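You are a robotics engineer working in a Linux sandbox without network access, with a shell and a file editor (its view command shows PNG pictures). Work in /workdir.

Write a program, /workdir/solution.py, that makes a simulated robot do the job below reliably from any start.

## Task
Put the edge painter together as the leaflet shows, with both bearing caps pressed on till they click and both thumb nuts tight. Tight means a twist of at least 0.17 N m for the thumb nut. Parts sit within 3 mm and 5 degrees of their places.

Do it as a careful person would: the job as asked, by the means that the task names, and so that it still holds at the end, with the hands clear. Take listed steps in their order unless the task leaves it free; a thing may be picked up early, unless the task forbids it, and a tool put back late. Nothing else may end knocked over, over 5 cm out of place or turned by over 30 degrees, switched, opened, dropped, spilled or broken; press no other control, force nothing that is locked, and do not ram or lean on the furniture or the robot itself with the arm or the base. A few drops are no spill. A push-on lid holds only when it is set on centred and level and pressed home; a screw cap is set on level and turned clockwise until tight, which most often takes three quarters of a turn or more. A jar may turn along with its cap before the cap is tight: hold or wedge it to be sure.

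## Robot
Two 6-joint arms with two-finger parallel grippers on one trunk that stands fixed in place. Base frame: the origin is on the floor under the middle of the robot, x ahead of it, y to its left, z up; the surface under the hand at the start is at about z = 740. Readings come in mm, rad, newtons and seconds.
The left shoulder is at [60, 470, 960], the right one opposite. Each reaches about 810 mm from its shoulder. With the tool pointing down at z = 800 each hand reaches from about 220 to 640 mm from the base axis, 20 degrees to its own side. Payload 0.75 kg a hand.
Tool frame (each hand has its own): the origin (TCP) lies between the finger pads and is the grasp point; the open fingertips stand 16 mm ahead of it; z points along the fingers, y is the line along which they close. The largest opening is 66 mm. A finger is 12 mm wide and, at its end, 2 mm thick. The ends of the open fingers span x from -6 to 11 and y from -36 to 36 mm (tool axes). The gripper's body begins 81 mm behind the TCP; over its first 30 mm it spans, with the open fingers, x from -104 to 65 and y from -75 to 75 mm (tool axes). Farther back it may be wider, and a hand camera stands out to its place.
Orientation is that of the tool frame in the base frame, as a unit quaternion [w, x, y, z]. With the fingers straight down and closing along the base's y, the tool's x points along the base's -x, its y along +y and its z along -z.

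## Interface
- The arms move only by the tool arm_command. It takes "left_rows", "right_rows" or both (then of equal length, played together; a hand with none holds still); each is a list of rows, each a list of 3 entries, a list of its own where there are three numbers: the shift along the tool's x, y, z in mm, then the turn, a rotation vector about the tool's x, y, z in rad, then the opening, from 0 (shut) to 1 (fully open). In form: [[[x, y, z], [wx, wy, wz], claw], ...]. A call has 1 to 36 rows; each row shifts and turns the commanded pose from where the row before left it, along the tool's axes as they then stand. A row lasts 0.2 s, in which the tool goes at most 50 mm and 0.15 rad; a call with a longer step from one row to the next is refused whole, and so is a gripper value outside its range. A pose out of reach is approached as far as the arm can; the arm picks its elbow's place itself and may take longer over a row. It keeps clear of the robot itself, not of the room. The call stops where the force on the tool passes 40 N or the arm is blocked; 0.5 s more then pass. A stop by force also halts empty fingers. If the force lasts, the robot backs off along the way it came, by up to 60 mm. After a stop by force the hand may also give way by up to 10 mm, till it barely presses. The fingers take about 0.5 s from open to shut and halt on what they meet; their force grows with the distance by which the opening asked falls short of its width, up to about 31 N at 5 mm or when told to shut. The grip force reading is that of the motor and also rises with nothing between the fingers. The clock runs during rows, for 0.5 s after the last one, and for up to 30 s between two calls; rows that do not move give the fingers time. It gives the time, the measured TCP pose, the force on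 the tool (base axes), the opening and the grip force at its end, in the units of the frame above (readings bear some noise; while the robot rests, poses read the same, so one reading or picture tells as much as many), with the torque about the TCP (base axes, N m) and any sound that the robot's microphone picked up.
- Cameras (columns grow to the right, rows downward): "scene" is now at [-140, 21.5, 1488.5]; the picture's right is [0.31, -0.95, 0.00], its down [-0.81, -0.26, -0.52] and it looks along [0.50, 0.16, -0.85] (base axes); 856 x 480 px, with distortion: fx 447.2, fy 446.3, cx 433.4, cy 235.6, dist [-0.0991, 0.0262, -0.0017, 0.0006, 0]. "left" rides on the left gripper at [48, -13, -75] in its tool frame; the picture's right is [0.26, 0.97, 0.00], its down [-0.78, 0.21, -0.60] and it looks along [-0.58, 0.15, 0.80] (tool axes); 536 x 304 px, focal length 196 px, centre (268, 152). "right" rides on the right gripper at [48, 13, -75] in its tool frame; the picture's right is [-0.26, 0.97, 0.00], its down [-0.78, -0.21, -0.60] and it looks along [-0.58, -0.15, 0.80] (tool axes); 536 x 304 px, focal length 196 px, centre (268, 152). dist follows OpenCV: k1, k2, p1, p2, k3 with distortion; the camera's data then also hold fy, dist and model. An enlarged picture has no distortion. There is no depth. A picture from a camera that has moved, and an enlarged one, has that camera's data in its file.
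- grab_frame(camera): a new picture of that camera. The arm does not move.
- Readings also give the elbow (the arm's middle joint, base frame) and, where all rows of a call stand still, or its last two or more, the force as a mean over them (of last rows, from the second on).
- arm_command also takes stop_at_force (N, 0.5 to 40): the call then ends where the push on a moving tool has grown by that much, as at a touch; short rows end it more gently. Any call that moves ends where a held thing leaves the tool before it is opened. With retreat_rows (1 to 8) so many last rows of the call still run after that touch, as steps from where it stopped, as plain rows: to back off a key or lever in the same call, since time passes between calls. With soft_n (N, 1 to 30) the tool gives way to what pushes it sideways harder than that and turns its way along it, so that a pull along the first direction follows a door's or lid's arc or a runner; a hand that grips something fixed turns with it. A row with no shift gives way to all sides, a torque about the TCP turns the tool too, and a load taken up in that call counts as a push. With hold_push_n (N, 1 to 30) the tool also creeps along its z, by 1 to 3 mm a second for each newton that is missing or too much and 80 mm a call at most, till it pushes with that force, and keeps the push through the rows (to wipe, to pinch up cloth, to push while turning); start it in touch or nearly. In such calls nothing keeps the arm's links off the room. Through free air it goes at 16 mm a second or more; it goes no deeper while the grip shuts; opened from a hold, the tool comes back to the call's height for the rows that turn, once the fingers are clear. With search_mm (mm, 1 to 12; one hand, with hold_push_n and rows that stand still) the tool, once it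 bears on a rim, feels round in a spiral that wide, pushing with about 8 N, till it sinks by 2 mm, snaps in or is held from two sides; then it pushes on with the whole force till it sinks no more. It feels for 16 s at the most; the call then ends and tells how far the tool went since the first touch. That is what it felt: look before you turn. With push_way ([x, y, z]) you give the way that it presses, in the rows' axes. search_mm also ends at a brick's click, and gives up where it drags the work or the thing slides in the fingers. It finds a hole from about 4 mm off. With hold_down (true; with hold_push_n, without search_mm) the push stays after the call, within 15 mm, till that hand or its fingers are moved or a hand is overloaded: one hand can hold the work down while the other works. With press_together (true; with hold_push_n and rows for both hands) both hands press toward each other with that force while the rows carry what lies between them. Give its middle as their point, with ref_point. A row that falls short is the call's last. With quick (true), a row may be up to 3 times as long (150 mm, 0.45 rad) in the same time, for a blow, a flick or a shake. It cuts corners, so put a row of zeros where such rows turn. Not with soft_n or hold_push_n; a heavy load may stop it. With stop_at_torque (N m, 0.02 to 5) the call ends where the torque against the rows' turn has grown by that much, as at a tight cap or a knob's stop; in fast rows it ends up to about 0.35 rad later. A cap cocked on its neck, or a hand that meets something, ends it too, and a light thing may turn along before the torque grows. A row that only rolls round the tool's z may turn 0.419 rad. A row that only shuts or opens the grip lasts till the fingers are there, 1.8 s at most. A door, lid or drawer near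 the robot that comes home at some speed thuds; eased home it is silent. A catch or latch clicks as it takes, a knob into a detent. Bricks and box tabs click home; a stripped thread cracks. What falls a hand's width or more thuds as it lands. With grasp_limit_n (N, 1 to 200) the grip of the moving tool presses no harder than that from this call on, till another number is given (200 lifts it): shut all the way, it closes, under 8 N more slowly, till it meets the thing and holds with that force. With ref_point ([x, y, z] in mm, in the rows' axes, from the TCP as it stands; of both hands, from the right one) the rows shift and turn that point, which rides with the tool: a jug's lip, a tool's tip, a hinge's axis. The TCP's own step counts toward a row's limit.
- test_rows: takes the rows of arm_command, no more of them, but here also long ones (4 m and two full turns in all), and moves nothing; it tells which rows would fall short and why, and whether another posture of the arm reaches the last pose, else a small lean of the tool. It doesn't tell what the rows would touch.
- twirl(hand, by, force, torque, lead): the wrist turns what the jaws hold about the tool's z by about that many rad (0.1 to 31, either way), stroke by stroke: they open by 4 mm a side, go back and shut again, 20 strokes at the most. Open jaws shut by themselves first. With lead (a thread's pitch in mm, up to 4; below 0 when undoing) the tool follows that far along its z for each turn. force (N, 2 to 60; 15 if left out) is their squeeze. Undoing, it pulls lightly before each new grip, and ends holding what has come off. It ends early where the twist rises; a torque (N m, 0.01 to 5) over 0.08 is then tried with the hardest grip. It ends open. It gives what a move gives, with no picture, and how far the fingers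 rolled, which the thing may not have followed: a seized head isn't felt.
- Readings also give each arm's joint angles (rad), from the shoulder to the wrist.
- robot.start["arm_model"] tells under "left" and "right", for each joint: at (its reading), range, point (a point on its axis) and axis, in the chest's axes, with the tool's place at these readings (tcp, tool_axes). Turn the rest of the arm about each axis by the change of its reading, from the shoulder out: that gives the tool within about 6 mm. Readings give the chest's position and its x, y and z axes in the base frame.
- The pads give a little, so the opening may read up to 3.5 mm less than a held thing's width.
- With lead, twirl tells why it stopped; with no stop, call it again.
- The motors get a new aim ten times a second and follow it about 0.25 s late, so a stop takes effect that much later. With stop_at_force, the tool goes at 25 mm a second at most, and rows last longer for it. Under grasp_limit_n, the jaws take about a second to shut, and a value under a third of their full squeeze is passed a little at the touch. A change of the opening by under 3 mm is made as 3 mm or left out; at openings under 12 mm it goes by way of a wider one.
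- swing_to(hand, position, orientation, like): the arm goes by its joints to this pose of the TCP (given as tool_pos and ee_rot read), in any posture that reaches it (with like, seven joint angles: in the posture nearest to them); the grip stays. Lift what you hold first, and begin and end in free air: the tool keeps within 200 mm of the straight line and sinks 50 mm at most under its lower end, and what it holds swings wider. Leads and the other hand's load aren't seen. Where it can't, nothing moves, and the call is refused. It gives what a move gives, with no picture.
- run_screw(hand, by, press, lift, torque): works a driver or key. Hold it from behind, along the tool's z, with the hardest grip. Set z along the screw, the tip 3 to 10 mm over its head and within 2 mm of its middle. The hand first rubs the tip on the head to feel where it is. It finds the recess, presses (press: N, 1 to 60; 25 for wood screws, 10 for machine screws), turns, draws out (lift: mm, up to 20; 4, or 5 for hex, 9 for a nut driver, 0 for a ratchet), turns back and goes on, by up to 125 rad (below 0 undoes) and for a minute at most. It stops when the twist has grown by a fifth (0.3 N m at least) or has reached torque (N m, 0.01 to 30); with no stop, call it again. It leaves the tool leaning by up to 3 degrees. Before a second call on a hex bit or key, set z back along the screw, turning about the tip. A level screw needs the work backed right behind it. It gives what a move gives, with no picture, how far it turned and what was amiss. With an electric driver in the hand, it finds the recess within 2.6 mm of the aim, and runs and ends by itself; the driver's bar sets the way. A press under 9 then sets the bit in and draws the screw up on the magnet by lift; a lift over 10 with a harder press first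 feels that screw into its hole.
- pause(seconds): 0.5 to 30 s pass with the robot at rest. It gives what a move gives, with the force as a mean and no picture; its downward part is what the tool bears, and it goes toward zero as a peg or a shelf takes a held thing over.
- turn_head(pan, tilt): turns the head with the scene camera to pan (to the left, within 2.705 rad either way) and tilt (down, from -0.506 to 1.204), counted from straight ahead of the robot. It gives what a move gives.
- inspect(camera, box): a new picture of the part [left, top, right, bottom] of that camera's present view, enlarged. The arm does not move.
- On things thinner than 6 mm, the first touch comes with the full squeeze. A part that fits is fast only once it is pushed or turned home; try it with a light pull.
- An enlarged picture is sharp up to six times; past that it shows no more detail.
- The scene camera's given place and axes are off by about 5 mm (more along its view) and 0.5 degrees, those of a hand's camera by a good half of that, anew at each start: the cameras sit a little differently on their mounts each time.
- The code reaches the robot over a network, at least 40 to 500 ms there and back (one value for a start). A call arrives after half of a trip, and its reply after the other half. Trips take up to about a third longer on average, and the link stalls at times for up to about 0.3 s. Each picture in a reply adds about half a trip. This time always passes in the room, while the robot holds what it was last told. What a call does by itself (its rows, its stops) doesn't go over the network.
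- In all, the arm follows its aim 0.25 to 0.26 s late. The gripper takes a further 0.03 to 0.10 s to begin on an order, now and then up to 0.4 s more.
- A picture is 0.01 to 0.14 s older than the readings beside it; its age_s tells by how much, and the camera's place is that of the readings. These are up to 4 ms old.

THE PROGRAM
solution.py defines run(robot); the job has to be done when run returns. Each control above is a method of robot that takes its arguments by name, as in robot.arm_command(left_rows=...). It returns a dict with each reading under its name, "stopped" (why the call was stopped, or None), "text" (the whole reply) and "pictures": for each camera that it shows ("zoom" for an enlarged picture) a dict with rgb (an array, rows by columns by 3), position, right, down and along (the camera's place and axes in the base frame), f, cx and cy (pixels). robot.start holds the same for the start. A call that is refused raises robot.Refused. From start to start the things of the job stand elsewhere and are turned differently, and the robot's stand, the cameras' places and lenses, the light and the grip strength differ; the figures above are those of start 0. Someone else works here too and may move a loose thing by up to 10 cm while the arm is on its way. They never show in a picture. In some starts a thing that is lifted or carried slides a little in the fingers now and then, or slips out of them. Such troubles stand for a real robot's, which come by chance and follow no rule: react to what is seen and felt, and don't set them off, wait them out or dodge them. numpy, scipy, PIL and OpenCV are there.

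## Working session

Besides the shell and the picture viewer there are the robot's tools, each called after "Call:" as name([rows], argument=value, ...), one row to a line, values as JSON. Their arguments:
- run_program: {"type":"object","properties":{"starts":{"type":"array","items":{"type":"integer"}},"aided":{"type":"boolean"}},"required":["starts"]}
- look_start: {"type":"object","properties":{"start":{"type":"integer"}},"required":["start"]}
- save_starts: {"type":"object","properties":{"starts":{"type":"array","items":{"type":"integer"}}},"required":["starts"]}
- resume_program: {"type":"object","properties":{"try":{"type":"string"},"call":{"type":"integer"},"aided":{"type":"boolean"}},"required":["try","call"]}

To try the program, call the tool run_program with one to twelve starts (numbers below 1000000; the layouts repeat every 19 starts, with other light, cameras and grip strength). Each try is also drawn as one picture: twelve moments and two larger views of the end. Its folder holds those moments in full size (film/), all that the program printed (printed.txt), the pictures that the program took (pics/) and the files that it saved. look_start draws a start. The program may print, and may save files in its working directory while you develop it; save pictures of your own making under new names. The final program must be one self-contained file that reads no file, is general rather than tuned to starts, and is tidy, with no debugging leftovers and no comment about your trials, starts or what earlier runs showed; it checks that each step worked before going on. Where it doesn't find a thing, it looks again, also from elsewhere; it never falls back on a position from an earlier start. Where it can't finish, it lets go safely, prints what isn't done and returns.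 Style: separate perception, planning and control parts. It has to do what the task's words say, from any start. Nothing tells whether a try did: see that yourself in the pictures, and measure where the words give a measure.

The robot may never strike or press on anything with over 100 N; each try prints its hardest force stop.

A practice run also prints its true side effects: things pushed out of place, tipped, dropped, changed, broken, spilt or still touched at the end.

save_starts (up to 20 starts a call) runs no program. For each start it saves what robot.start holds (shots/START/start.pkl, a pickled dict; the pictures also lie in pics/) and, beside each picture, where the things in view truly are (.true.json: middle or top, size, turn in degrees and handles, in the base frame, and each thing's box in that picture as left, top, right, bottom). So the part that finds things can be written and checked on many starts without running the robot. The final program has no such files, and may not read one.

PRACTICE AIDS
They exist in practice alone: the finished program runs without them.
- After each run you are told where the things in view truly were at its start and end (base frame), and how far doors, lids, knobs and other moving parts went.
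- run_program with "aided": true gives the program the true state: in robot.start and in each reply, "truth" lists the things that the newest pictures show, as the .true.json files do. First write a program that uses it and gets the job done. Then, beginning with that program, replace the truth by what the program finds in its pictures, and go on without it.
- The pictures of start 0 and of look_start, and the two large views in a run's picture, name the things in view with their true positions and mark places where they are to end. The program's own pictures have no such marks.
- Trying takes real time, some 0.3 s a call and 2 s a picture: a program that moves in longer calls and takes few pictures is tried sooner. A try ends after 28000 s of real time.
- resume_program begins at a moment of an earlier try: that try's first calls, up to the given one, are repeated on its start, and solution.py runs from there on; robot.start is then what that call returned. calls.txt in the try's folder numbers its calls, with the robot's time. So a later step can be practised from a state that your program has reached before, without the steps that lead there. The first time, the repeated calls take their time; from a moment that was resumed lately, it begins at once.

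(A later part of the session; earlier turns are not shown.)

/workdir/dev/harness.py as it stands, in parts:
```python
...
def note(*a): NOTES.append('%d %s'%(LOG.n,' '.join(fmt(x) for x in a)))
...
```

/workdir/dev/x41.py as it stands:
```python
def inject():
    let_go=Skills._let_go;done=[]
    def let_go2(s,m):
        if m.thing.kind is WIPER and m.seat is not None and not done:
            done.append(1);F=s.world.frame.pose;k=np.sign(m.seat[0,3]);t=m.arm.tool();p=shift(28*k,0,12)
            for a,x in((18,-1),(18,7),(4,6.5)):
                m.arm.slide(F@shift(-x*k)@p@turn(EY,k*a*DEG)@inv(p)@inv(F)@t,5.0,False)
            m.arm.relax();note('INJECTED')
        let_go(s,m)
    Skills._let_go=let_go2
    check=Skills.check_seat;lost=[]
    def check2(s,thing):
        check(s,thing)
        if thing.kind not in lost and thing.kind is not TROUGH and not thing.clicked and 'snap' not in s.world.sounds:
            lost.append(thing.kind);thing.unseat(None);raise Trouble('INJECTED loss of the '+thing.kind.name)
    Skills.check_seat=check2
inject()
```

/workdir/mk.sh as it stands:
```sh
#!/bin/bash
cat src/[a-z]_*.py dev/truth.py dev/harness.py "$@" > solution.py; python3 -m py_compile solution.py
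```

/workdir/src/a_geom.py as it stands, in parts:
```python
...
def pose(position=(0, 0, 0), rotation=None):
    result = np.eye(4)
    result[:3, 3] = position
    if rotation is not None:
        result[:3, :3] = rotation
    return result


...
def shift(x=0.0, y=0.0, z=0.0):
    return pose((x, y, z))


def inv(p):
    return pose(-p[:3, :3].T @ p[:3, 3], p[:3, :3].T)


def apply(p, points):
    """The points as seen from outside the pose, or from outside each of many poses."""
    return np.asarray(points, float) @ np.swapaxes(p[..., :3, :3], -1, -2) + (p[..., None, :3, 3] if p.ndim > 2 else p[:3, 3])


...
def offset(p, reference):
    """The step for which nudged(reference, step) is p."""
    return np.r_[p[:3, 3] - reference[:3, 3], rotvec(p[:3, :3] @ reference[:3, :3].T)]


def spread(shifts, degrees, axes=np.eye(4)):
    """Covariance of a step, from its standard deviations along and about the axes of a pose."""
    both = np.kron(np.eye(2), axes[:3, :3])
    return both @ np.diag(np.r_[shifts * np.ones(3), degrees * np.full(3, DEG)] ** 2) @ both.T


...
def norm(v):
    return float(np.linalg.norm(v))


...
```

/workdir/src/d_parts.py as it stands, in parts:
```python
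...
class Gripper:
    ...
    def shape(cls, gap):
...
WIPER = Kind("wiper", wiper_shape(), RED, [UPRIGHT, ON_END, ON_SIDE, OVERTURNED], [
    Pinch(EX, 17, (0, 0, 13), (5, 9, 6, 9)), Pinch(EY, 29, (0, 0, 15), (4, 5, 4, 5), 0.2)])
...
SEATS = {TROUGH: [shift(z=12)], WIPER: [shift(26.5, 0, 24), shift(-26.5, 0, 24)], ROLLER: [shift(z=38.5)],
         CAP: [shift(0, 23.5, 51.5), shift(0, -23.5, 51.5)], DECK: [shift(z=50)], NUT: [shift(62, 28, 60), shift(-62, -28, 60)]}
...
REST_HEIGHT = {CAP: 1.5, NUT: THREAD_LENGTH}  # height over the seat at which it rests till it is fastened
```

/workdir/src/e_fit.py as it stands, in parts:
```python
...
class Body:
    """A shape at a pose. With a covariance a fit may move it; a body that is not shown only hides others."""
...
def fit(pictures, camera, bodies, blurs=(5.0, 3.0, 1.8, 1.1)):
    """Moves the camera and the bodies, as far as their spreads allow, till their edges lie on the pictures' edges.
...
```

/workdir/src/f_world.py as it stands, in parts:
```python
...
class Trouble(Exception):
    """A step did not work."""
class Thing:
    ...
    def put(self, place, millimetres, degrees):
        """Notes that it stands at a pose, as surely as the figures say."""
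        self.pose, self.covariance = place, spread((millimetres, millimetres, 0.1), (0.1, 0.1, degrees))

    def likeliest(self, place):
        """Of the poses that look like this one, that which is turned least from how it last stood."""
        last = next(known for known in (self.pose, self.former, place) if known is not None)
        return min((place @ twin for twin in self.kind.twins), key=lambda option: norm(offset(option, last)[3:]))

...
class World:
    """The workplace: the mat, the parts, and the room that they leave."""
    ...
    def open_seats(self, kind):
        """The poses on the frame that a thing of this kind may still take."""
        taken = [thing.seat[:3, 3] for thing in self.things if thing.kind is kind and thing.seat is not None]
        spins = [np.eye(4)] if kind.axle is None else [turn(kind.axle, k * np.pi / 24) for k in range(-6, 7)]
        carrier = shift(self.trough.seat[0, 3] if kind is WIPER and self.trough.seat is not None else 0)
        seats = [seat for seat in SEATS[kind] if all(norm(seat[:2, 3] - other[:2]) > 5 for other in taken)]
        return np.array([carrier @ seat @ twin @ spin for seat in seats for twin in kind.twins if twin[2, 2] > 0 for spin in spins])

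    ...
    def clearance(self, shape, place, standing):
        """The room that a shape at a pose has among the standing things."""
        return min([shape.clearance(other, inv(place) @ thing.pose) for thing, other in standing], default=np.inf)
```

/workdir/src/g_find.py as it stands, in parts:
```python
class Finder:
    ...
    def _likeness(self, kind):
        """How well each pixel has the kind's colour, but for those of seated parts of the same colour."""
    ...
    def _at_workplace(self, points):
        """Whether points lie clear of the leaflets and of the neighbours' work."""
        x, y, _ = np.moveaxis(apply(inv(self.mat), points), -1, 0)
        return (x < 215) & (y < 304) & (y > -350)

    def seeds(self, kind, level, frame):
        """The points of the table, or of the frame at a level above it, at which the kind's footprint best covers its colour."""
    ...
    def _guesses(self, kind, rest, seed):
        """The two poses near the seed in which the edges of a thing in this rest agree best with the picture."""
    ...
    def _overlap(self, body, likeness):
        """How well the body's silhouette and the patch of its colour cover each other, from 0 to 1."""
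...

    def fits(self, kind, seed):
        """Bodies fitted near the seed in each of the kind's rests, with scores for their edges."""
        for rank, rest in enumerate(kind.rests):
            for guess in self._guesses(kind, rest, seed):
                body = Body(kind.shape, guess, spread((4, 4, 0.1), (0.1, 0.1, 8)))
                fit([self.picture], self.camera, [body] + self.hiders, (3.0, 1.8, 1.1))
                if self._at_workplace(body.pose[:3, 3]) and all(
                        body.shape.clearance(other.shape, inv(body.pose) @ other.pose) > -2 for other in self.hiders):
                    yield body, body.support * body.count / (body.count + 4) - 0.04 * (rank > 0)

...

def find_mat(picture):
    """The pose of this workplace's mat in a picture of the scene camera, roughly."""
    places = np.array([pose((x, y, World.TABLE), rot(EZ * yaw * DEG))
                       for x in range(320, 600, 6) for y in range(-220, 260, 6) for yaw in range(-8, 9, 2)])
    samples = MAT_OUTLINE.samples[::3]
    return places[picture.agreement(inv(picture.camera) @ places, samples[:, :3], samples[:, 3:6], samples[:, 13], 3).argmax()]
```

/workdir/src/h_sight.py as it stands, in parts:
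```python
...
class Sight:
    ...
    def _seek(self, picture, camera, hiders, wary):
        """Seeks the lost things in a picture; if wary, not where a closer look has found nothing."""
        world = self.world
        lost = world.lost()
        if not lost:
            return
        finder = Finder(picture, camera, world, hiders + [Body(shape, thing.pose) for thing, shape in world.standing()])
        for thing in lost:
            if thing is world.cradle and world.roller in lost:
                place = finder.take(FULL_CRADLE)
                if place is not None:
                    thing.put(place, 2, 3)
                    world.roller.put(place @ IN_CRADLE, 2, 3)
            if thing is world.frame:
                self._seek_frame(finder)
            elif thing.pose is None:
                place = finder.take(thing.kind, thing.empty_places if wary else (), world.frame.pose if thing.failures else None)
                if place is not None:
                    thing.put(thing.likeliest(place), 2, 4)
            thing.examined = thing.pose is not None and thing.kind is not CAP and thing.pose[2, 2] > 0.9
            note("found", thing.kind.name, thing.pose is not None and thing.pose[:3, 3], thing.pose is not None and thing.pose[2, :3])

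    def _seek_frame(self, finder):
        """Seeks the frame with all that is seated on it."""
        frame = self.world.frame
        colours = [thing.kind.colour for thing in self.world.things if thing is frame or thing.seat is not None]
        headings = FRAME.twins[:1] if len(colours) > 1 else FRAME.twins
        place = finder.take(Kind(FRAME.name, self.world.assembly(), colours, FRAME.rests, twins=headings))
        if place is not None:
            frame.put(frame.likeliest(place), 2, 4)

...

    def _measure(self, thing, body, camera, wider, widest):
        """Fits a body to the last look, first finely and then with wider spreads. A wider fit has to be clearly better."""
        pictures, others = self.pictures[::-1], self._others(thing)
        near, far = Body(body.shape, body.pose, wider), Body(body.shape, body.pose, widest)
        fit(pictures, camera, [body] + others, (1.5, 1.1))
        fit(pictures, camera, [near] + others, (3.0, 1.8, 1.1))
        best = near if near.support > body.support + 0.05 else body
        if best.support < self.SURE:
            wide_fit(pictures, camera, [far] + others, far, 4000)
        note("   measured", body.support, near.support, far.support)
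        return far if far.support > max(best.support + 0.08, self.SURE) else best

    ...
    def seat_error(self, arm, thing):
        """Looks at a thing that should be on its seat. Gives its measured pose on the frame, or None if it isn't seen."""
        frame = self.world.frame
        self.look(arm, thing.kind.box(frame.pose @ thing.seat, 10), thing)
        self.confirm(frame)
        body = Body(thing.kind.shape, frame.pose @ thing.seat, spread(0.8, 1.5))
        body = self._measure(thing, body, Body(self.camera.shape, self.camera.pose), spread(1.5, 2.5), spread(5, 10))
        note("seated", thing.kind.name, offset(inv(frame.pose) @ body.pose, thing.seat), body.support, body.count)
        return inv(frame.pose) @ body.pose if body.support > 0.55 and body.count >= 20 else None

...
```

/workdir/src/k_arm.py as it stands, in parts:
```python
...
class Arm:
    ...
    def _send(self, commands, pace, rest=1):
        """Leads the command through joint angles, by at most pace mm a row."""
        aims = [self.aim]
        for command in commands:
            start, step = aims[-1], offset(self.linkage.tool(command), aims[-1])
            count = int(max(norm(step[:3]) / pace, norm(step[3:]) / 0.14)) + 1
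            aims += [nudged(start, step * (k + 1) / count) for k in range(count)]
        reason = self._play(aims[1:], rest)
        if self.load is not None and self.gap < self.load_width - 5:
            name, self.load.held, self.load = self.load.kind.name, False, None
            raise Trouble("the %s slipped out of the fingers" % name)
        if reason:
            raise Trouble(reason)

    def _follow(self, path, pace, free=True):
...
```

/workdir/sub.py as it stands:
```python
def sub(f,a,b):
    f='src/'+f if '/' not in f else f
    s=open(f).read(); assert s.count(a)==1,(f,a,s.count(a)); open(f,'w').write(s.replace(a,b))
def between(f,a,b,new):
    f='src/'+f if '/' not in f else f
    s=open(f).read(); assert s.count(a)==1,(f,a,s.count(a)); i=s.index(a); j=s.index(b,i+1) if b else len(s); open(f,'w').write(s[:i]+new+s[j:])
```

Call:
run_program(starts=[129,130,131,132], aided=true)

```text
start 129: the program ran to its end; ended at 1805 s after 1125 calls; force stops 0; side effects: none; picture: runs/044_start129/film.png
truly, at the start (base frame, mm): edge painter frame middle [469.0, 10.0, 772.0], turned 102.0 degrees; paint trough middle [613.0, 170.0, 751.0], turned -100.0 degrees; paint roller middle [404.0, 163.0, 764.0], turned -102.0 degrees; paint wiper middle [328.0, 80.0, 751.0], turned 110.0 degrees; guide deck middle [479.0, -154.0, 748.0], turned 6.0 degrees; bearing cap middle [610.0, 34.0, 745.0], turned 68.0 degrees; bearing cap middle [481.0, 230.0, 745.0], turned -42.0 degrees; thumb nut middle [366.0, -127.0, 747.0], turned -1.0 degrees; thumb nut middle [490.0, -251.0, 747.0], turned 25.0 degrees; roller cradle middle [404.0, 162.0, 754.0], turned -102.0 degrees; knurled handle nut middle [365.0, 360.0, 748.0], turned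 -90.0 degrees; knurled handle nut middle [420.0, 360.0, 748.0], turned -90.0 degrees
truly, at the end (base frame, mm): edge painter frame middle [378.0, 28.0, 772.0], turned 92.0 degrees; paint trough middle [378.0, 28.0, 763.0], turned -88.0 degrees; paint roller middle [378.0, 27.0, 779.0], turned 92.0 degrees; paint wiper middle [377.0, 55.0, 775.0], turned -88.0 degrees; guide deck middle [377.0, 27.0, 798.0], turned 92.0 degrees; bearing cap middle [402.0, 28.0, 792.0], turned 93.0 degrees; bearing cap middle [355.0, 27.0, 793.0], turned 92.0 degrees; thumb nut middle [408.0, -33.0, 806.0], turned 89.0 degrees; thumb nut middle [490.0, -251.0, 747.0], turned 25.0 degrees; rivet cap middle [365.0, 473.0, 745.0], turned -90.0 degrees; rivet cap middle [365.0, 421.0, 745.0], turned -90.0 degrees; rivet cap middle [365.0, 525.0, 745.0], turned -90.0 degrees; rivet cap middle [420.0, 473.0, 745.0], turned -90.0 degrees; rivet cap middle [420.0, 421.0, 745.0], turned -90.0 degrees; rivet cap middle [420.0, 525.0, 745.0], turned -90.0 degrees; knurled handle nut middle [365.0, 360.0, 748.0], turned -90.0 degrees
Trouble: the trough is not where it was
Trouble: the trough does not sit in its place
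Trouble: INJECTED loss of the wiper
Trouble: INJECTED loss of the roller
Trouble: INJECTED loss of the bearing cap
Trouble: the bearing cap is not where it was
Trouble: the bearing cap is not where it was
Trouble: the bearing cap is not where it was
Trouble: the bearing cap is not where it was
Trouble: the bearing cap is not where it was
Trouble: INJECTED loss of the deck
Trouble: INJECTED loss of the thumb nut
Trouble: the thumb nut is not where it was
Trouble: the thumb nut is not where it was
Trouble: the thumb nut is not where it was
Trouble: the thumb nut is not where it was
Trouble: the thumb nut is not where it was
Trouble: the thumb nut is not where it was
Trouble: the thumb nut is not where it was
Trouble: the thumb nut is not where it was
Trouble: the thumb nut is not where it was
Trouble: the thumb nut is not where it was
Trouble: the thumb nut is not where it was
Trouble: the thumb nut is not where it was
Trouble: the thumb nut is not where it was
Trouble: the thumb nut is not where it was
Trouble: the thumb nut is not where it was
Trouble: the thumb nut is not where it was
Trouble: the thumb nut is not where it was
Trouble: the thumb nut is not where it was
Trouble: the thumb nut is not where it was
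Giving up: too much went wrong with the thumb nut
Not done: thumb nut, thumb nut
calls 1125 clock 1805 real 1022

start 130: the program ran to its end; ended at 1341 s after 728 calls; force stops 14, the hardest at 49 N; side effects: none; picture: runs/044_start130/film.png
truly, at the start (base frame, mm): edge painter frame middle [423.0, 136.0, 772.0], turned -87.0 degrees; paint trough middle [316.0, 179.0, 751.0], turned -20.0 degrees; paint roller middle [282.0, 273.0, 764.0], turned -65.0 degrees; paint wiper middle [474.0, 360.0, 751.0], turned 124.0 degrees; guide deck middle [518.0, -78.0, 748.0], turned -85.0 degrees; bearing cap middle [343.0, -10.0, 745.0], turned 152.0 degrees; bearing cap middle [400.0, -172.0, 745.0], turned -21.0 degrees; thumb nut middle [526.0, 88.0, 747.0], turned -46.0 degrees; thumb nut middle [372.0, -81.0, 747.0], turned -78.0 degrees; roller cradle middle [282.0, 273.0, 754.0], turned -65.0 degrees; case lid middle [390.0, -300.0, 767.0], turned 0.0 degrees; oval turn lock middle [395.0, 445.0, 749.0], turned -90.0 degrees; knurled handle nut middle [320.0, 460.0, 748.0], turned -90.0 degrees; knurled handle nut middle [265.0, 460.0, 748.0], turned -90.0 degrees
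truly, at the end (base frame, mm): edge painter frame middle [422.0, 139.0, 772.0], turned -86.0 degrees; paint trough middle [423.0, 138.0, 763.0], turned -87.0 degrees; paint roller middle [282.0, 273.0, 764.0], turned -65.0 degrees; paint wiper middle [422.0, 165.0, 775.0], turned 93.0 degrees; guide deck middle [518.0, -78.0, 748.0], turned -85.0 degrees; bearing cap middle [343.0, -10.0, 745.0], turned 152.0 degrees; bearing cap middle [400.0, -172.0, 745.0], turned -21.0 degrees; thumb nut middle [526.0, 88.0, 747.0], turned -46.0 degrees; thumb nut middle [372.0, -81.0, 747.0], turned -78.0 degrees; long divider middle [336.0, -540.0, 762.0], turned -90.0 degrees; short divider middle [304.0, -540.0, 762.0], turned -90.0 degrees; knurled handle nut middle [320.0, 460.0, 748.0], turned -90.0 degrees; short divider middle [272.0, -540.0, 762.0], turned -90.0 degrees; knurled handle nut middle [265.0, 460.0, 748.0], turned -90.0 degrees; rivet cap middle [320.0, 521.0, 745.0], turned -90.0 degrees; short divider middle [240.0, -540.0, 762.0], turned -90.0 degrees
m after the stop); the commanded pose is now the measured one
Trouble: stopped in row 5 (left hand): the force on the tool passed its limit at 43 N (the readings are from after the stop); the commanded pose is now the measured one
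Trouble: stopped in row 4 (left hand): the force on the tool passed its limit at 41 N (the readings are from after the stop); the commanded pose is now the measured one
Trouble: stopped in row 6 (left hand): the force on the tool passed its limit at 42 N (the readings are from after the stop); the commanded pose is now the measured one
Trouble: stopped in row 5 (left hand): the force on the tool passed its limit at 42 N (the readings are from after the stop); the commanded pose is now the measured one
Trouble: stopped in row 7 (left hand): the force on the tool passed its limit at 48 N (the readings are from after the stop); the commanded pose is now the measured one
Trouble: stopped in row 4 (left hand): the force on the tool passed its limit at 43 N (the readings are from after the stop); the commanded pose is now the measured one
Trouble: stopped in row 7 (left hand): the force on the tool passed its limit at 48 N (the readings are from after the stop); the commanded pose is now the measured one
Trouble: stopped in row 7 (left hand): the force on the tool passed its limit at 49 N (the readings are from after the stop); the commanded pose is now the measured one
Trouble: stopped in row 4 (left hand): the force on the tool passed its limit at 44 N (the readings are from after the stop); the commanded pose is now the measured one
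Trouble: the fingers missed the trough
Trouble: stopped in row 2 (left hand): the force on the tool passed its limit at 44 N (the readings are from after the stop); the commanded pose is now the measured one
Trouble: stopped in row 7 (left hand): the force on the tool passed its limit at 41 N (the readings are from after the stop); the commanded pose is now the measured one
Trouble: stopped in row 4 (left hand): the force on the tool passed its limit at 42 N (the readings are from after the stop); the commanded pose is now the measured one
Trouble: the fingers missed the trough
Trouble: stopped in row 2 (left hand): the force on the tool passed its limit at 40 N (the readings are from after the stop); the commanded pose is now the measured one
Giving up: too much went wrong with the trough
Not done: trough, wiper, roller, bearing cap, bearing cap, deck, thumb nut, thumb nut
calls 728 clock 1341 real 784

start 131: the program ran to its end; ended at 2176 s after 1292 calls; force stops 0; side effects: none; picture: runs/044_start131/film.png
truly, at the start (base frame, mm): edge painter frame middle [503.0, 55.0, 772.0], turned -79.0 degrees; paint trough middle [515.0, 365.0, 751.0], turned 2.0 degrees; paint roller middle [559.0, 236.0, 764.0], turned -123.0 degrees; paint wiper middle [449.0, 178.0, 751.0], turned 149.0 degrees; guide deck middle [573.0, -121.0, 748.0], turned 3.0 degrees; bearing cap middle [333.0, 245.0, 745.0], turned 66.0 degrees; bearing cap middle [344.0, -97.0, 745.0], turned -39.0 degrees; thumb nut middle [400.0, 160.0, 747.0], turned 32.0 degrees; thumb nut middle [464.0, -98.0, 747.0], turned 44.0 degrees; case lid middle [490.0, -300.0, 767.0], turned 0.0 degrees; roller cradle middle [559.0, 236.0, 754.0], turned -123.0 degrees;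 knurled handle nut middle [365.0, 460.0, 748.0], turned -90.0 degrees; knurled handle nut middle [420.0, 460.0, 748.0], turned -90.0 degrees
truly, at the end (base frame, mm): edge painter frame middle [382.0, 48.0, 772.0], turned -91.0 degrees; paint trough middle [382.0, 48.0, 763.0], turned 90.0 degrees; paint roller middle [381.0, 48.0, 779.0], turned 90.0 degrees; paint wiper middle [382.0, 74.0, 775.0], turned -90.0 degrees; guide deck middle [381.0, 49.0, 798.0], turned -91.0 degrees; bearing cap middle [405.0, 48.0, 792.0], turned 90.0 degrees; bearing cap middle [358.0, 48.0, 792.0], turned -92.0 degrees; thumb nut middle [400.0, 160.0, 747.0], turned 32.0 degrees; thumb nut middle [409.0, -14.0, 806.0], turned 136.0 degrees; short divider middle [340.0, -540.0, 762.0], turned -90.0 degrees; short divider middle [372.0, -540.0, 762.0], turned -90.0 degrees; short divider middle [404.0, -540.0, 762.0], turned -90.0 degrees; knurled handle nut middle [365.0, 460.0, 748.0], turned -90.0 degrees; rivet cap middle [365.0, 521.0, 745.0], turned -90.0 degrees; long divider middle [436.0, -540.0, 762.0], turned -90.0 degrees; divider holder middle [388.0, -540.0, 749.0], turned -90.0 degrees
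Trouble: the wiper does not sit in its place
Trouble: INJECTED loss of the wiper
Trouble: INJECTED loss of the roller
Trouble: INJECTED loss of the bearing cap
Trouble: the bearing cap is not where it was
Trouble: the bearing cap is not where it was
Trouble: the bearing cap is not where it was
Trouble: the bearing cap is not where it was
Trouble: the bearing cap is not where it was
Trouble: the bearing cap is not where it was
Trouble: the bearing cap is not where it was
Trouble: INJECTED loss of the deck
Trouble: INJECTED loss of the thumb nut
Trouble: the thumb nut is not where it was
Trouble: the thumb nut is not where it was
Trouble: the thumb nut is not where it was
Trouble: the thumb nut is nowhere to be seen
Trouble: the thumb nut is not where it was
Trouble: the thumb nut is not where it was
Trouble: the thumb nut is not where it was
Trouble: the thumb nut is not where it was
Trouble: the thumb nut is not where it was
Trouble: the thumb nut is not where it was
Trouble: the thumb nut is not where it was
Trouble: the thumb nut is not where it was
Trouble: the thumb nut is not where it was
Trouble: the thumb nut is not where it was
Trouble: the thumb nut is not where it was
Trouble: the thumb nut is not where it was
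Trouble: the thumb nut is not where it was
Trouble: the thumb nut is not where it was
Trouble: the thumb nut is not where it was
Giving up: too much went wrong with the thumb nut
Not done: thumb nut, thumb nut
calls 1292 clock 2176 real 1371

start 132: the program ran to its end; ended at 2386 s after 1647 calls; force stops 0; side effects: none; picture: runs/044_start132/film.png
truly, at the start (base frame, mm): edge painter frame middle [480.0, 20.0, 772.0], turned -90.0 degrees; paint trough middle [565.0, 60.0, 751.0], turned 104.0 degrees; paint roller middle [371.0, 94.0, 764.0], turned -112.0 degrees; paint wiper middle [278.0, -224.0, 751.0], turned -5.0 degrees; guide deck middle [522.0, -214.0, 748.0], turned 80.0 degrees; bearing cap middle [332.0, 24.0, 745.0], turned -176.0 degrees; bearing cap middle [454.0, 195.0, 745.0], turned -85.0 degrees; thumb nut middle [521.0, 191.0, 747.0], turned -135.0 degrees; thumb nut middle [332.0, -133.0, 747.0], turned 69.0 degrees; roller cradle middle [371.0, 94.0, 754.0], turned -112.0 degrees; knurled handle nut middle [315.0, 360.0, 748.0], turned -90.0 degrees; knurled handle nut middle [370.0, 360.0, 748.0], turned -90.0 degrees; oval turn lock middle [445.0, 345.0, 749.0], turned -90.0 degrees; case lid middle [440.0, -400.0, 767.0], turned 0.0 degrees; rivet cap middle [315.0, 421.0, 745.0], turned -90.0 degrees; rivet cap middle [370.0, 421.0, 745.0], turned -90.0 degrees
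truly, at the end (base frame, mm): edge painter frame middle [395.0, -35.0, 772.0], turned -123.0 degrees; paint trough middle [395.0, -35.0, 763.0], turned 57.0 degrees; paint roller middle [396.0, -35.0, 779.0], turned 57.0 degrees; paint wiper middle [381.0, -56.0, 775.0], turned -123.0 degrees; guide deck middle [395.0, -35.0, 798.0], turned 58.0 degrees; bearing cap middle [415.0, -47.0, 792.0], turned 57.0 degrees; bearing cap middle [376.0, -22.0, 792.0], turned 58.0 degrees; thumb nut middle [405.0, 32.0, 806.0], turned -62.0 degrees; thumb nut middle [332.0, -133.0, 747.0], turned 69.0 degrees; rivet cap middle [315.0, 473.0, 745.0], turned -90.0 degrees; rivet cap middle [370.0, 473.0, 745.0], turned -90.0 degrees; rivet cap middle [315.0, 525.0, 745.0], turned -90.0 degrees; rivet cap middle [315.0, 421.0, 745.0], turned -90.0 degrees; rivet cap middle [370.0, 525.0, 745.0], turned -90.0 degrees; rivet cap middle [370.0, 421.0, 745.0], turned -90.0 degrees; case lid middle [440.0, -400.0, 767.0], turned 0.0 degrees
Trouble: the wiper does not sit in its place
Trouble: the trough does not sit in its place
Trouble: INJECTED loss of the wiper
Trouble: INJECTED loss of the roller
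Trouble: the bearing cap slipped out of the fingers
Trouble: INJECTED loss of the bearing cap
Trouble: the bearing cap does not go into its place
Trouble: the bearing cap does not go into its place
Trouble: INJECTED loss of the deck
Trouble: INJECTED loss of the thumb nut
Trouble: the thumb nut is not where it was
Trouble: the thumb nut is not where it was
Trouble: the thumb nut is not where it was
Trouble: the thumb nut is not where it was
Trouble: the thumb nut is not where it was
Trouble: the thumb nut is not where it was
Trouble: the thumb nut is not where it was
Trouble: the thumb nut is not where it was
Trouble: the thumb nut is not where it was
Trouble: the thumb nut is not where it was
Trouble: the thumb nut is not where it was
Trouble: the thumb nut is not where it was
Trouble: the thumb nut is not where it was
Trouble: the thumb nut is not where it was
Trouble: the thumb nut is not where it was
Trouble: the thumb nut is not where it was
Trouble: the thumb nut is not where it was
Trouble: the thumb nut is not where it was
Trouble: the thumb nut is not where it was
Giving up: too much went wrong with the thumb nut
Not done: thumb nut, thumb nut
calls 1647 clock 2386 real 1441
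```

```bash
cd /workdir && grep -A150 INJECTED runs/044_start130/notes.txt | grep -v "lined\|measured\|EXTRA" | cut -c1-140 | head -50; echo; grep -A60 "INJECTED loss of the thumb" runs/044_start129/notes.txt | cut -c1-130 | head -30
```

```text
142 INJECTED
146 look left [-0.0 -0.1 0.0 | -0.0 0.1 0.0] sup 0.72 n 1846 fr66 de84 nu85 ca83 1.2s
146 seated trough [0.8 0.5 1.4 | 1.5 1.5 -1.5] 0.64 249
148 look left [-0.0 -0.0 0.0 | -0.0 0.0 0.0] sup 0.76 n 1779 fr72 de84 nu85 ca83 1.7s
148 seated wiper [-6.0 -0.5 -0.5 | 0.4 6.6 0.4] 0.86 246
152 look left [-0.2 0.5 0.3 | -0.1 -0.1 -0.0] sup 0.72 n 2400 fr69 nu84 1.3s
152 seated wiper [-4.6 -1.3 -0.8 | -0.6 5.2 -0.4] 0.81 316
155 look left [0.0 -0.0 -0.0 | 0.1 -0.1 0.0] sup 0.73 n 2484 fr63 cr77 ro77 nu83 ca76 1.4s
155 seated wiper [-5.6 -1.2 -0.4 | -0.7 6.0 -0.1] 0.84 386
155 TROUBLE the wiper does not sit in its place
158 STATE wiper
165 look left [-0.1 0.1 0.1 | -0.0 0.0 -0.0] sup 0.78 n 2046 fr75 cr74 wi85 nu84 nu83 ca79 1.4s
165 seated trough [0.4 0.5 1.3 | 1.9 1.0 -1.4] 0.69 322
165 MOVE wiper left w17 lean 7>0 skew 0 [425. 157.] -> [424. 164.] seat
168 look left [-0.1 0.1 -0.1 | -0.1 0.0 0.0] sup 0.74 n 2309 fr68 de83 wi84 nu83 ca83 1.2s
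171 look left [0.2 0.2 0.1 | -0.0 0.1 -0.0] sup 0.73 n 1718 fr68 de84 wi80 nu84 ca83 1.3s
175 settled [0.1 0.5 0.2 | 0.1 -0.4 0.0]
176   shut 16.10 24.00
178 look left [-0.1 -0.1 -0.2 | -0.0 -0.0 0.0] sup 0.73 n 1473 fr72 cr27 nu76 ca83 1.4s
178 hold wiper [-1.1 0.1 -0.1 | 0.2 0.0 -0.3] 0.76 176
180 STATE insert
183 look left [0.1 0.3 0.3 | 0.0 -0.0 0.0] sup 0.75 n 1732 fr72 de84 nu79 ca84 1.6s
183 hold wiper [0.0 0.1 -0.1 | -0.4 0.1 0.1] 0.79 218
186 look left [0.0 -0.1 0.0 | -0.0 0.0 -0.0] sup 0.74 n 1530 fr72 nu73 1.4s
186 hold wiper [0.1 0.0 -0.1 | -0.3 -0.0 -0.0] 0.80 222
190 lowered wiper [1.6 -2.0 -0.5 | 0.2 -0.1 -0.3]
200 rubbed [0.7 0.2 -0.3 | 1.0 0.2 0.1]
210 rubbed [0.4 1.9 -0.9 | 0.8 0.8 -0.0]
217 rubbed [-1.8 1.3 -2.7 | 1.1 1.1 -0.1]
221 lowered wiper [-0.3 0.3 1.0 | 0.4 0.3 -0.1]
226 look left [0.0 0.1 -0.1 | 0.0 -0.0 0.0] sup 0.72 n 1650 fr65 de84 nu84 1.3s
226 seated trough [0.7 0.5 1.0 | 1.5 0.5 -2.1] 0.65 239
228 look left [-0.1 -0.1 -0.0 | -0.0 0.0 -0.0] sup 0.76 n 1566 fr72 de84 nu84 1.5s
228 seated wiper [-6.3 -0.3 -0.6 | 0.3 6.6 -0.6] 0.86 236
231 look left [-0.1 0.1 -0.1 | 0.0 -0.2 -0.0] sup 0.74 n 2157 fr65 cr70 nu83 ca80 1.3s
231 seated wiper [-6.3 -0.8 -0.4 | -0.8 7.2 -0.8] 0.85 188
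234 look left [-0.3 -0.0 0.1 | 0.0 -0.0 -0.0] sup 0.75 n 2153 fr70 de85 nu84 nu83 ca80 1.2s
234 seated wiper [-6.6 -1.2 -0.9 | -1.0 6.9 -0.9] 0.82 310
234 TROUBLE the wiper does not sit in its place
237 STATE wiper
241    guess wiper 0 [ 6.35 32.49 53.  ] 0.74 203 0.83
241    guess wiper 0 [ 6.27 32.7  53.  ] 0.75 150 0.82
241    guess wiper 0 [11.43 22.48 61.5 ] 0.69 182 0.70
241    guess wiper 0 [ 7.91 42.44 61.5 ] 0.73 158 0.71
241    guess wiper 0 [-7.46 31.3  67.5 ] 0.67 254 0.71
241    guess wiper 0 [ 8.42 21.76 67.5 ] 0.62 182 0.64
241    guess wiper 0 [ 6.11 32.57 75.  ] 0.58 254 0.60
241    guess wiper 0 [ 6.32 32.61 75.  ] 0.58 255 0.60
241    guess wiper 0 [ 6.24 32.44 53.  ] 0.73 203 0.82
241    guess wiper 0 [ 6.11 32.68 53.  ] 0.75 150 0.82

905 TROUBLE INJECTED loss of the thumb nut
908 STATE thumb nut
912    guess thumb nut 0 [-41.43 -55.6    7.  ] 0.85 87 0.91
912    guess thumb nut 0 [-42.19 -55.53  10.8 ] 0.74 76 0.75
912    guess thumb nut 0 [-43.47 -55.65  10.8 ] 0.86 53 0.86
912    guess thumb nut 0 [-41.43 -55.6    7.  ] 0.85 87 0.87
912 found thumb nut [446.51 -37.14 746.99] [ 0. -0.  1.]
912 MOVE thumb nut right w22 lean 7>7 skew 0 [447. -37.] -> [401. -34.] seat
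916 look right [-0.2 -0.0 0.3 | 0.1 0.0 -0.0] sup 0.63 n 1268 fr72 cr82 nu7 1.0s
916    measured 0.07 0.07 0.17
916 TROUBLE the thumb nut is not where it was
919 STATE thumb nut
924    guess thumb nut 0 [-41.23 -55.63   7.  ] 0.85 91 0.91
924    guess thumb nut 0 [-43.25 -55.23  10.8 ] 0.82 72 0.83
924    guess thumb nut 0 [-42.95 -56.26  10.8 ] 0.80 73 0.81
924    guess thumb nut 0 [-41.23 -55.63   7.  ] 0.85 91 0.87
924 found thumb nut [446.71 -37.17 746.98] [ 0. -0.  1.]
924 MOVE thumb nut right w22 lean 15>14 skew 0 [447. -37.] -> [401. -34.] seat
928 look right [-0.2 0.0 0.2 | 0.1 0.0 -0.0] sup 0.64 n 1159 fr74 cr78 nu6 0.9s
928    measured 0.06 0.06 0.23
928 TROUBLE the thumb nut is not where it was
931 STATE thumb nut
936    guess thumb nut 0 [211.45  -7.77   7.  ] 0.81 182 0.59
936    guess thumb nut 0 [208.73  -7.61  10.8 ] 0.63 115 0.40
936    guess thumb nut 0 [209.27  -8.51  10.8 ] 0.69 172 0.46
936    guess thumb nut 0 [211.3   -7.78   7.  ] 0.82 182 0.56
936    guess thumb nut 0 [-41.26 -55.64   7.  ] 0.84 92 0.92
936    guess thumb nut 0 [-42.92 -56.37  10.8 ] 0.80 76 0.81
936    guess thumb nut 0 [-43.28 -55.21  10.8 ] 0.81 76 0.83
936    guess thumb nut 0 [-28.44 -56.21   7.  ] 0.38 153 0.23
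```

```bash
cd /workdir && python3 - <<'EOF'
from sub import *
between('g_find.py','    def fits(self, kind, seed):','def find_mat','''    def _plausible(self, body, raised):
        """Whether a body lies at the workplace and within no other thing and, if it is raised, on one of them."""
        room = min([body.shape.clearance(other.shape, inv(body.pose) @ other.pose) for other in self.hiders], default=np.inf)
        return self._at_workplace(body.pose[:3, 3]) and room > -2 and (room < 2 or not raised)

    def _fitted(self, body):
        """Fits a body, and gives a score for its edges."""
        fit([self.picture], self.camera, [body] + self.hiders, (3.0, 1.8, 1.1))
        return body.support * body.count / (body.count + 4)

    def fits(self, kind, seed):
        """Bodies fitted near the seed in each of the kind's rests, with scores for their edges."""
        for rank, rest in enumerate(kind.rests):
            for guess in self._guesses(kind, rest, seed):
                body = Body(kind.shape, guess, spread((4, 4, 0.1), (0.1, 0.1, 8)))
                score = self._fitted(body) - 0.04 * (rank > 0)
                if self._plausible(body, seed[2] > World.TABLE + 8):
                    yield body, score

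    def taken_seat(self, kind, frame):
        """The open seat on which a thing of the kind rests, if there is one."""
        likeness = self._likeness(kind)
        for seat in {tuple(seat[:3, 3]): seat for seat in self.world.open_seats(kind)}.values():
            seat = shift(z=REST_HEIGHT.get(kind, 0)) @ seat
            body = Body(kind.shape, frame @ seat, spread(1, 2))
            score = self._fitted(body) + 0.5 * (self._overlap(body, likeness) - 0.6)
            note("   at seat", kind.name, offset(body.pose, frame @ seat), body.support, body.count, score)
            if score > self.SURE and norm(offset(body.pose, frame @ seat)[:3]) < 4:
                self.hiders.append(Body(body.shape, body.pose, shown=False))
                return seat

    def take(self, kind, shunned=(), frame=None):
        """Finds one thing of the kind, away from the shunned points, and gives its pose. From then on it hides others.

        Given the frame's pose, it is also sought on the frame's ledges and at the height of its seat.
        """
        likeness, best, best_score, levels = self._likeness(kind), None, self.SURE, [0]
        if frame is not None:
            seat_level = apply(SEATS[kind][0], kind.shape.skin)[:, 2].min()
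            levels = sorted({*self.LEDGES, round(seat_level)}) + levels
        for level, seed in ((level, seed) for level in levels for seed in self.seeds(kind, level, frame)):
            if level == 0 and best_score > 0.8:
                break
            for body, score in self.fits(kind, seed):
                score += 0.5 * (self._overlap(body, likeness) - 0.6)
                note("   guess", kind.name, level, apply(inv(self.mat), body.pose[:3, 3]), body.support, body.count, score)
                if score > best_score and all(norm(body.pose[:3, 3] - point) > 12 for point in shunned):
                    best, best_score = body, score
        if best:
            self.hiders.append(Body(best.shape, best.pose, shown=False))
            return best.pose


''')
sub('h_sight.py','''            elif thing.pose is None:
                place = finder.take(thing.kind, thing.empty_places if wary else (), world.frame.pose if thing.failures else None)
                if place is not None:
                    thing.put(thing.likeliest(place), 2, 4)
''','''            elif thing.pose is None:
                self._seek_part(finder, thing, thing.empty_places if wary else ())
''')
sub('h_sight.py','''    def _seek_frame(self, finder):''','''    def _seek_part(self, finder, thing, shunned):
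        """Seeks a thing on the table. After trouble with it, it may also have come to lie on its seat or on the frame."""
        frame = self.world.frame.pose if thing.failures else None
        if frame is not None and (thing.kind is not WIPER or self.world.trough.done):
            thing.seat = finder.taken_seat(thing.kind, frame)
        place = finder.take(thing.kind, shunned, frame) if thing.seat is None else None
        if place is not None:
            thing.put(thing.likeliest(place), 2, 4)

    def _seek_frame(self, finder):''')
sub('h_sight.py','''    def _measure(self, thing, body, camera, wider, widest):''','''    def _measure(self, thing, body, camera, wider, widest, enough=SURE):''')
sub('h_sight.py','''        if best.support < self.SURE:
''','''        if best.support < enough:
''')
sub('h_sight.py','''spread(1.5, 2.5), spread(5, 10))''','''spread(1.5, 2.5), spread(5, 10), 0.78)''')
sub('k_arm.py','''            raise Trouble(reason)
''','''            note("stopped", reason)
            raise Trouble("the %s arm was stopped on its way" % self.hand)
''')
EOF
grep -n "failures" src/*.py; sed -n '/def open_seats/,/^$/p' src/f_world.py
```

```text
src/f_world.py:16:        self.empty_places, self.failures, self.last_trouble = [], 0, None
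src/h_sight.py:85:        frame = self.world.frame.pose if thing.failures else None
src/j_plan.py:142:        costs[first:] += self.random.uniform(0, 2 * min(thing.failures, 3) + 1e-3, costs[first:].shape)
src/j_plan.py:200:            removal = np.inf if thing.kind in (CRADLE, ROLLER) else self.TRANSFER + 2 * thing.failures
src/m_job.py:57:        self._look_round(self.world.things if frame.failures < 2 else [frame])
src/m_job.py:69:            self._free_hands(direct=thing.failures % 2 == 1)
src/m_job.py:73:        if thing.kind is WIPER and thing.failures:
src/m_job.py:98:        thing.last_trouble, thing.failures = trouble, thing.failures + 1
src/m_job.py:105:                cap.done, cap.failures = False, cap.failures + 1
src/m_job.py:111:            if thing.failures >= self.PATIENCE:
    def open_seats(self, kind):
        """The poses on the frame that a thing of this kind may still take."""
        taken = [thing.seat[:3, 3] for thing in self.things if thing.kind is kind and thing.seat is not None]
        spins = [np.eye(4)] if kind.axle is None else [turn(kind.axle, k * np.pi / 24) for k in range(-6, 7)]
        carrier = shift(self.trough.seat[0, 3] if kind is WIPER and self.trough.seat is not None else 0)
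        seats = [seat for seat in SEATS[kind] if all(norm(seat[:2, 3] - other[:2]) > 5 for other in taken)]
        return np.array([carrier @ seat @ twin @ spin for seat in seats for twin in kind.twins if twin[2, 2] > 0 for spin in spins])
```

```bash
cd /workdir && ./mk.sh dev/x41.py
```

```text
(no output)
```

Call:
run_program(starts=[129,130,131,132], aided=true)

```text
start 129: the program ran to its end; ended at 1578 s after 1020 calls; force stops 0; side effects: none; picture: runs/045_start129/film.png
truly, at the start (base frame, mm): edge painter frame middle [469.0, 10.0, 772.0], turned 102.0 degrees; paint trough middle [613.0, 170.0, 751.0], turned -100.0 degrees; paint roller middle [404.0, 163.0, 764.0], turned -102.0 degrees; paint wiper middle [328.0, 80.0, 751.0], turned 110.0 degrees; guide deck middle [479.0, -154.0, 748.0], turned 6.0 degrees; bearing cap middle [610.0, 34.0, 745.0], turned 68.0 degrees; bearing cap middle [481.0, 230.0, 745.0], turned -42.0 degrees; thumb nut middle [366.0, -127.0, 747.0], turned -1.0 degrees; thumb nut middle [490.0, -251.0, 747.0], turned 25.0 degrees; roller cradle middle [404.0, 162.0, 754.0], turned -102.0 degrees; knurled handle nut middle [365.0, 360.0, 748.0], turned -90.0 degrees; knurled handle nut middle [420.0, 360.0, 748.0], turned -90.0 degrees
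truly, at the end (base frame, mm): edge painter frame middle [382.0, 29.0, 772.0], turned 92.0 degrees; paint trough middle [381.0, 29.0, 763.0], turned -88.0 degrees; paint roller middle [381.0, 29.0, 779.0], turned 92.0 degrees; paint wiper middle [380.0, 55.0, 775.0], turned 92.0 degrees; guide deck middle [381.0, 28.0, 798.0], turned 92.0 degrees; bearing cap middle [405.0, 30.0, 792.0], turned 91.0 degrees; bearing cap middle [358.0, 28.0, 792.0], turned 91.0 degrees; thumb nut middle [412.0, -32.0, 800.0], turned 81.0 degrees; thumb nut middle [351.0, 90.0, 800.0], turned 135.0 degrees; rivet cap middle [365.0, 473.0, 745.0], turned -90.0 degrees; rivet cap middle [365.0, 421.0, 745.0], turned -90.0 degrees; rivet cap middle [365.0, 525.0, 745.0], turned -90.0 degrees; rivet cap middle [420.0, 473.0, 745.0], turned -90.0 degrees; rivet cap middle [420.0, 421.0, 745.0], turned -90.0 degrees; rivet cap middle [420.0, 525.0, 745.0], turned -90.0 degrees; knurled handle nut middle [365.0, 360.0, 748.0], turned -90.0 degrees
Trouble: the trough does not sit in its place
Trouble: something is in the way of the wiper
Trouble: something is in the way of the wiper
Trouble: INJECTED loss of the wiper
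Trouble: INJECTED loss of the roller
Trouble: INJECTED loss of the bearing cap
Trouble: INJECTED loss of the deck
Trouble: INJECTED loss of the thumb nut
The edge painter is put together.
calls 1020 clock 1578 real 924

start 130: the program ran to its end; ended at 2080 s after 1238 calls; force stops 0; side effects: none; picture: runs/045_start130/film.png
truly, at the start (base frame, mm): edge painter frame middle [423.0, 136.0, 772.0], turned -87.0 degrees; paint trough middle [316.0, 179.0, 751.0], turned -20.0 degrees; paint roller middle [282.0, 273.0, 764.0], turned -65.0 degrees; paint wiper middle [474.0, 360.0, 751.0], turned 124.0 degrees; guide deck middle [518.0, -78.0, 748.0], turned -85.0 degrees; bearing cap middle [343.0, -10.0, 745.0], turned 152.0 degrees; bearing cap middle [400.0, -172.0, 745.0], turned -21.0 degrees; thumb nut middle [526.0, 88.0, 747.0], turned -46.0 degrees; thumb nut middle [372.0, -81.0, 747.0], turned -78.0 degrees; roller cradle middle [282.0, 273.0, 754.0], turned -65.0 degrees; case lid middle [390.0, -300.0, 767.0], turned 0.0 degrees; oval turn lock middle [395.0, 445.0, 749.0], turned -90.0 degrees; knurled handle nut middle [320.0, 460.0, 748.0], turned -90.0 degrees; knurled handle nut middle [265.0, 460.0, 748.0], turned -90.0 degrees
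truly, at the end (base frame, mm): edge painter frame middle [444.0, 160.0, 772.0], turned -118.0 degrees; paint trough middle [443.0, 160.0, 763.0], turned -118.0 degrees; paint roller middle [443.0, 160.0, 779.0], turned -118.0 degrees; paint wiper middle [455.0, 183.0, 775.0], turned 62.0 degrees; guide deck middle [444.0, 160.0, 798.0], turned -118.0 degrees; bearing cap middle [465.0, 149.0, 792.0], turned 62.0 degrees; bearing cap middle [423.0, 171.0, 792.0], turned 62.0 degrees; thumb nut middle [439.0, 92.0, 800.0], turned -39.0 degrees; thumb nut middle [449.0, 228.0, 800.0], turned -9.0 degrees; long divider middle [336.0, -540.0, 762.0], turned -90.0 degrees; short divider middle [304.0, -540.0, 762.0], turned -90.0 degrees; short divider middle [272.0, -540.0, 762.0], turned -90.0 degrees; knurled handle nut middle [320.0, 460.0, 748.0], turned -90.0 degrees; knurled handle nut middle [265.0, 460.0, 748.0], turned -90.0 degrees; short divider middle [240.0, -540.0, 762.0], turned -90.0 degrees; rivet cap middle [320.0, 521.0, 745.0], turned -90.0 degrees
Trouble: the trough does not sit in its place
Trouble: INJECTED loss of the wiper
Trouble: INJECTED loss of the roller
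Trouble: INJECTED loss of the bearing cap
Trouble: INJECTED loss of the deck
Trouble: INJECTED loss of the thumb nut
Trouble: the fingers missed the thumb nut on its stud
Trouble: the fingers missed the thumb nut on its stud
Trouble: the thumb nut slipped out of the fingers
The edge painter is put together.
calls 1238 clock 2079 real 1202

start 131: the program ran to its end; ended at 1329 s after 942 calls; force stops 0; side effects: none; picture: runs/045_start131/film.png
truly, at the start (base frame, mm): edge painter frame middle [503.0, 55.0, 772.0], turned -79.0 degrees; paint trough middle [515.0, 365.0, 751.0], turned 2.0 degrees; paint roller middle [559.0, 236.0, 764.0], turned -123.0 degrees; paint wiper middle [449.0, 178.0, 751.0], turned 149.0 degrees; guide deck middle [573.0, -121.0, 748.0], turned 3.0 degrees; bearing cap middle [333.0, 245.0, 745.0], turned 66.0 degrees; bearing cap middle [344.0, -97.0, 745.0], turned -39.0 degrees; thumb nut middle [400.0, 160.0, 747.0], turned 32.0 degrees; thumb nut middle [464.0, -98.0, 747.0], turned 44.0 degrees; case lid middle [490.0, -300.0, 767.0], turned 0.0 degrees; roller cradle middle [559.0, 236.0, 754.0], turned -123.0 degrees; knurled handle nut middle [365.0, 460.0, 748.0], turned -90.0 degrees; knurled handle nut middle [420.0, 460.0, 748.0], turned -90.0 degrees
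truly, at the end (base frame, mm): edge painter frame middle [378.0, 46.0, 772.0], turned -93.0 degrees; paint trough middle [378.0, 46.0, 763.0], turned -93.0 degrees; paint roller middle [377.0, 46.0, 779.0], turned -93.0 degrees; paint wiper middle [379.0, 73.0, 775.0], turned 87.0 degrees; guide deck middle [377.0, 46.0, 798.0], turned 87.0 degrees; bearing cap middle [401.0, 45.0, 792.0], turned -93.0 degrees; bearing cap middle [354.0, 47.0, 792.0], turned 86.0 degrees; thumb nut middle [353.0, 110.0, 800.0], turned 68.0 degrees; thumb nut middle [402.0, -17.0, 800.0], turned 120.0 degrees; short divider middle [340.0, -540.0, 762.0], turned -90.0 degrees; short divider middle [372.0, -540.0, 762.0], turned -90.0 degrees; knurled handle nut middle [365.0, 460.0, 748.0], turned -90.0 degrees; short divider middle [404.0, -540.0, 762.0], turned -90.0 degrees; rivet cap middle [365.0, 521.0, 745.0], turned -90.0 degrees; knurled handle nut middle [420.0, 460.0, 748.0], turned -90.0 degrees; long divider middle [436.0, -540.0, 762.0], turned -90.0 degrees
Trouble: the wiper does not sit in its place
Trouble: the trough does not sit in its place
Trouble: INJECTED loss of the wiper
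Trouble: INJECTED loss of the roller
Trouble: INJECTED loss of the bearing cap
Trouble: INJECTED loss of the deck
Trouble: INJECTED loss of the thumb nut
The edge painter is put together.
calls 942 clock 1329 real 829

start 132: the program ran to its end; ended at 1438 s after 984 calls; force stops 0; side effects: none; picture: runs/045_start132/film.png
truly, at the start (base frame, mm): edge painter frame middle [480.0, 20.0, 772.0], turned -90.0 degrees; paint trough middle [565.0, 60.0, 751.0], turned 104.0 degrees; paint roller middle [371.0, 94.0, 764.0], turned -112.0 degrees; paint wiper middle [278.0, -224.0, 751.0], turned -5.0 degrees; guide deck middle [522.0, -214.0, 748.0], turned 80.0 degrees; bearing cap middle [332.0, 24.0, 745.0], turned -176.0 degrees; bearing cap middle [454.0, 195.0, 745.0], turned -85.0 degrees; thumb nut middle [521.0, 191.0, 747.0], turned -135.0 degrees; thumb nut middle [332.0, -133.0, 747.0], turned 69.0 degrees; roller cradle middle [371.0, 94.0, 754.0], turned -112.0 degrees; knurled handle nut middle [315.0, 360.0, 748.0], turned -90.0 degrees; knurled handle nut middle [370.0, 360.0, 748.0], turned -90.0 degrees; oval turn lock middle [445.0, 345.0, 749.0], turned -90.0 degrees; case lid middle [440.0, -400.0, 767.0], turned 0.0 degrees; rivet cap middle [315.0, 421.0, 745.0], turned -90.0 degrees; rivet cap middle [370.0, 421.0, 745.0], turned -90.0 degrees
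truly, at the end (base frame, mm): edge painter frame middle [412.0, -35.0, 772.0], turned -129.0 degrees; paint trough middle [412.0, -35.0, 763.0], turned 51.0 degrees; paint roller middle [412.0, -35.0, 779.0], turned -130.0 degrees; paint wiper middle [396.0, -56.0, 775.0], turned -129.0 degrees; guide deck middle [412.0, -35.0, 798.0], turned 51.0 degrees; bearing cap middle [430.0, -50.0, 793.0], turned -129.0 degrees; bearing cap middle [394.0, -20.0, 792.0], turned -129.0 degrees; thumb nut middle [429.0, 31.0, 800.0], turned -73.0 degrees; thumb nut middle [394.0, -100.0, 800.0], turned 60.0 degrees; rivet cap middle [315.0, 473.0, 745.0], turned -90.0 degrees; rivet cap middle [370.0, 473.0, 745.0], turned -90.0 degrees; rivet cap middle [315.0, 525.0, 745.0], turned -90.0 degrees; rivet cap middle [315.0, 421.0, 745.0], turned -90.0 degrees; rivet cap middle [370.0, 525.0, 745.0], turned -90.0 degrees; case lid middle [440.0, -400.0, 767.0], turned 0.0 degrees; rivet cap middle [370.0, 421.0, 745.0], turned -90.0 degrees
Trouble: the wiper does not sit in its place
Trouble: the trough does not sit in its place
Trouble: INJECTED loss of the wiper
Trouble: INJECTED loss of the roller
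Trouble: INJECTED loss of the bearing cap
Trouble: INJECTED loss of the deck
Trouble: INJECTED loss of the thumb nut
The edge painter is put together.
calls 984 clock 1438 real 870
```

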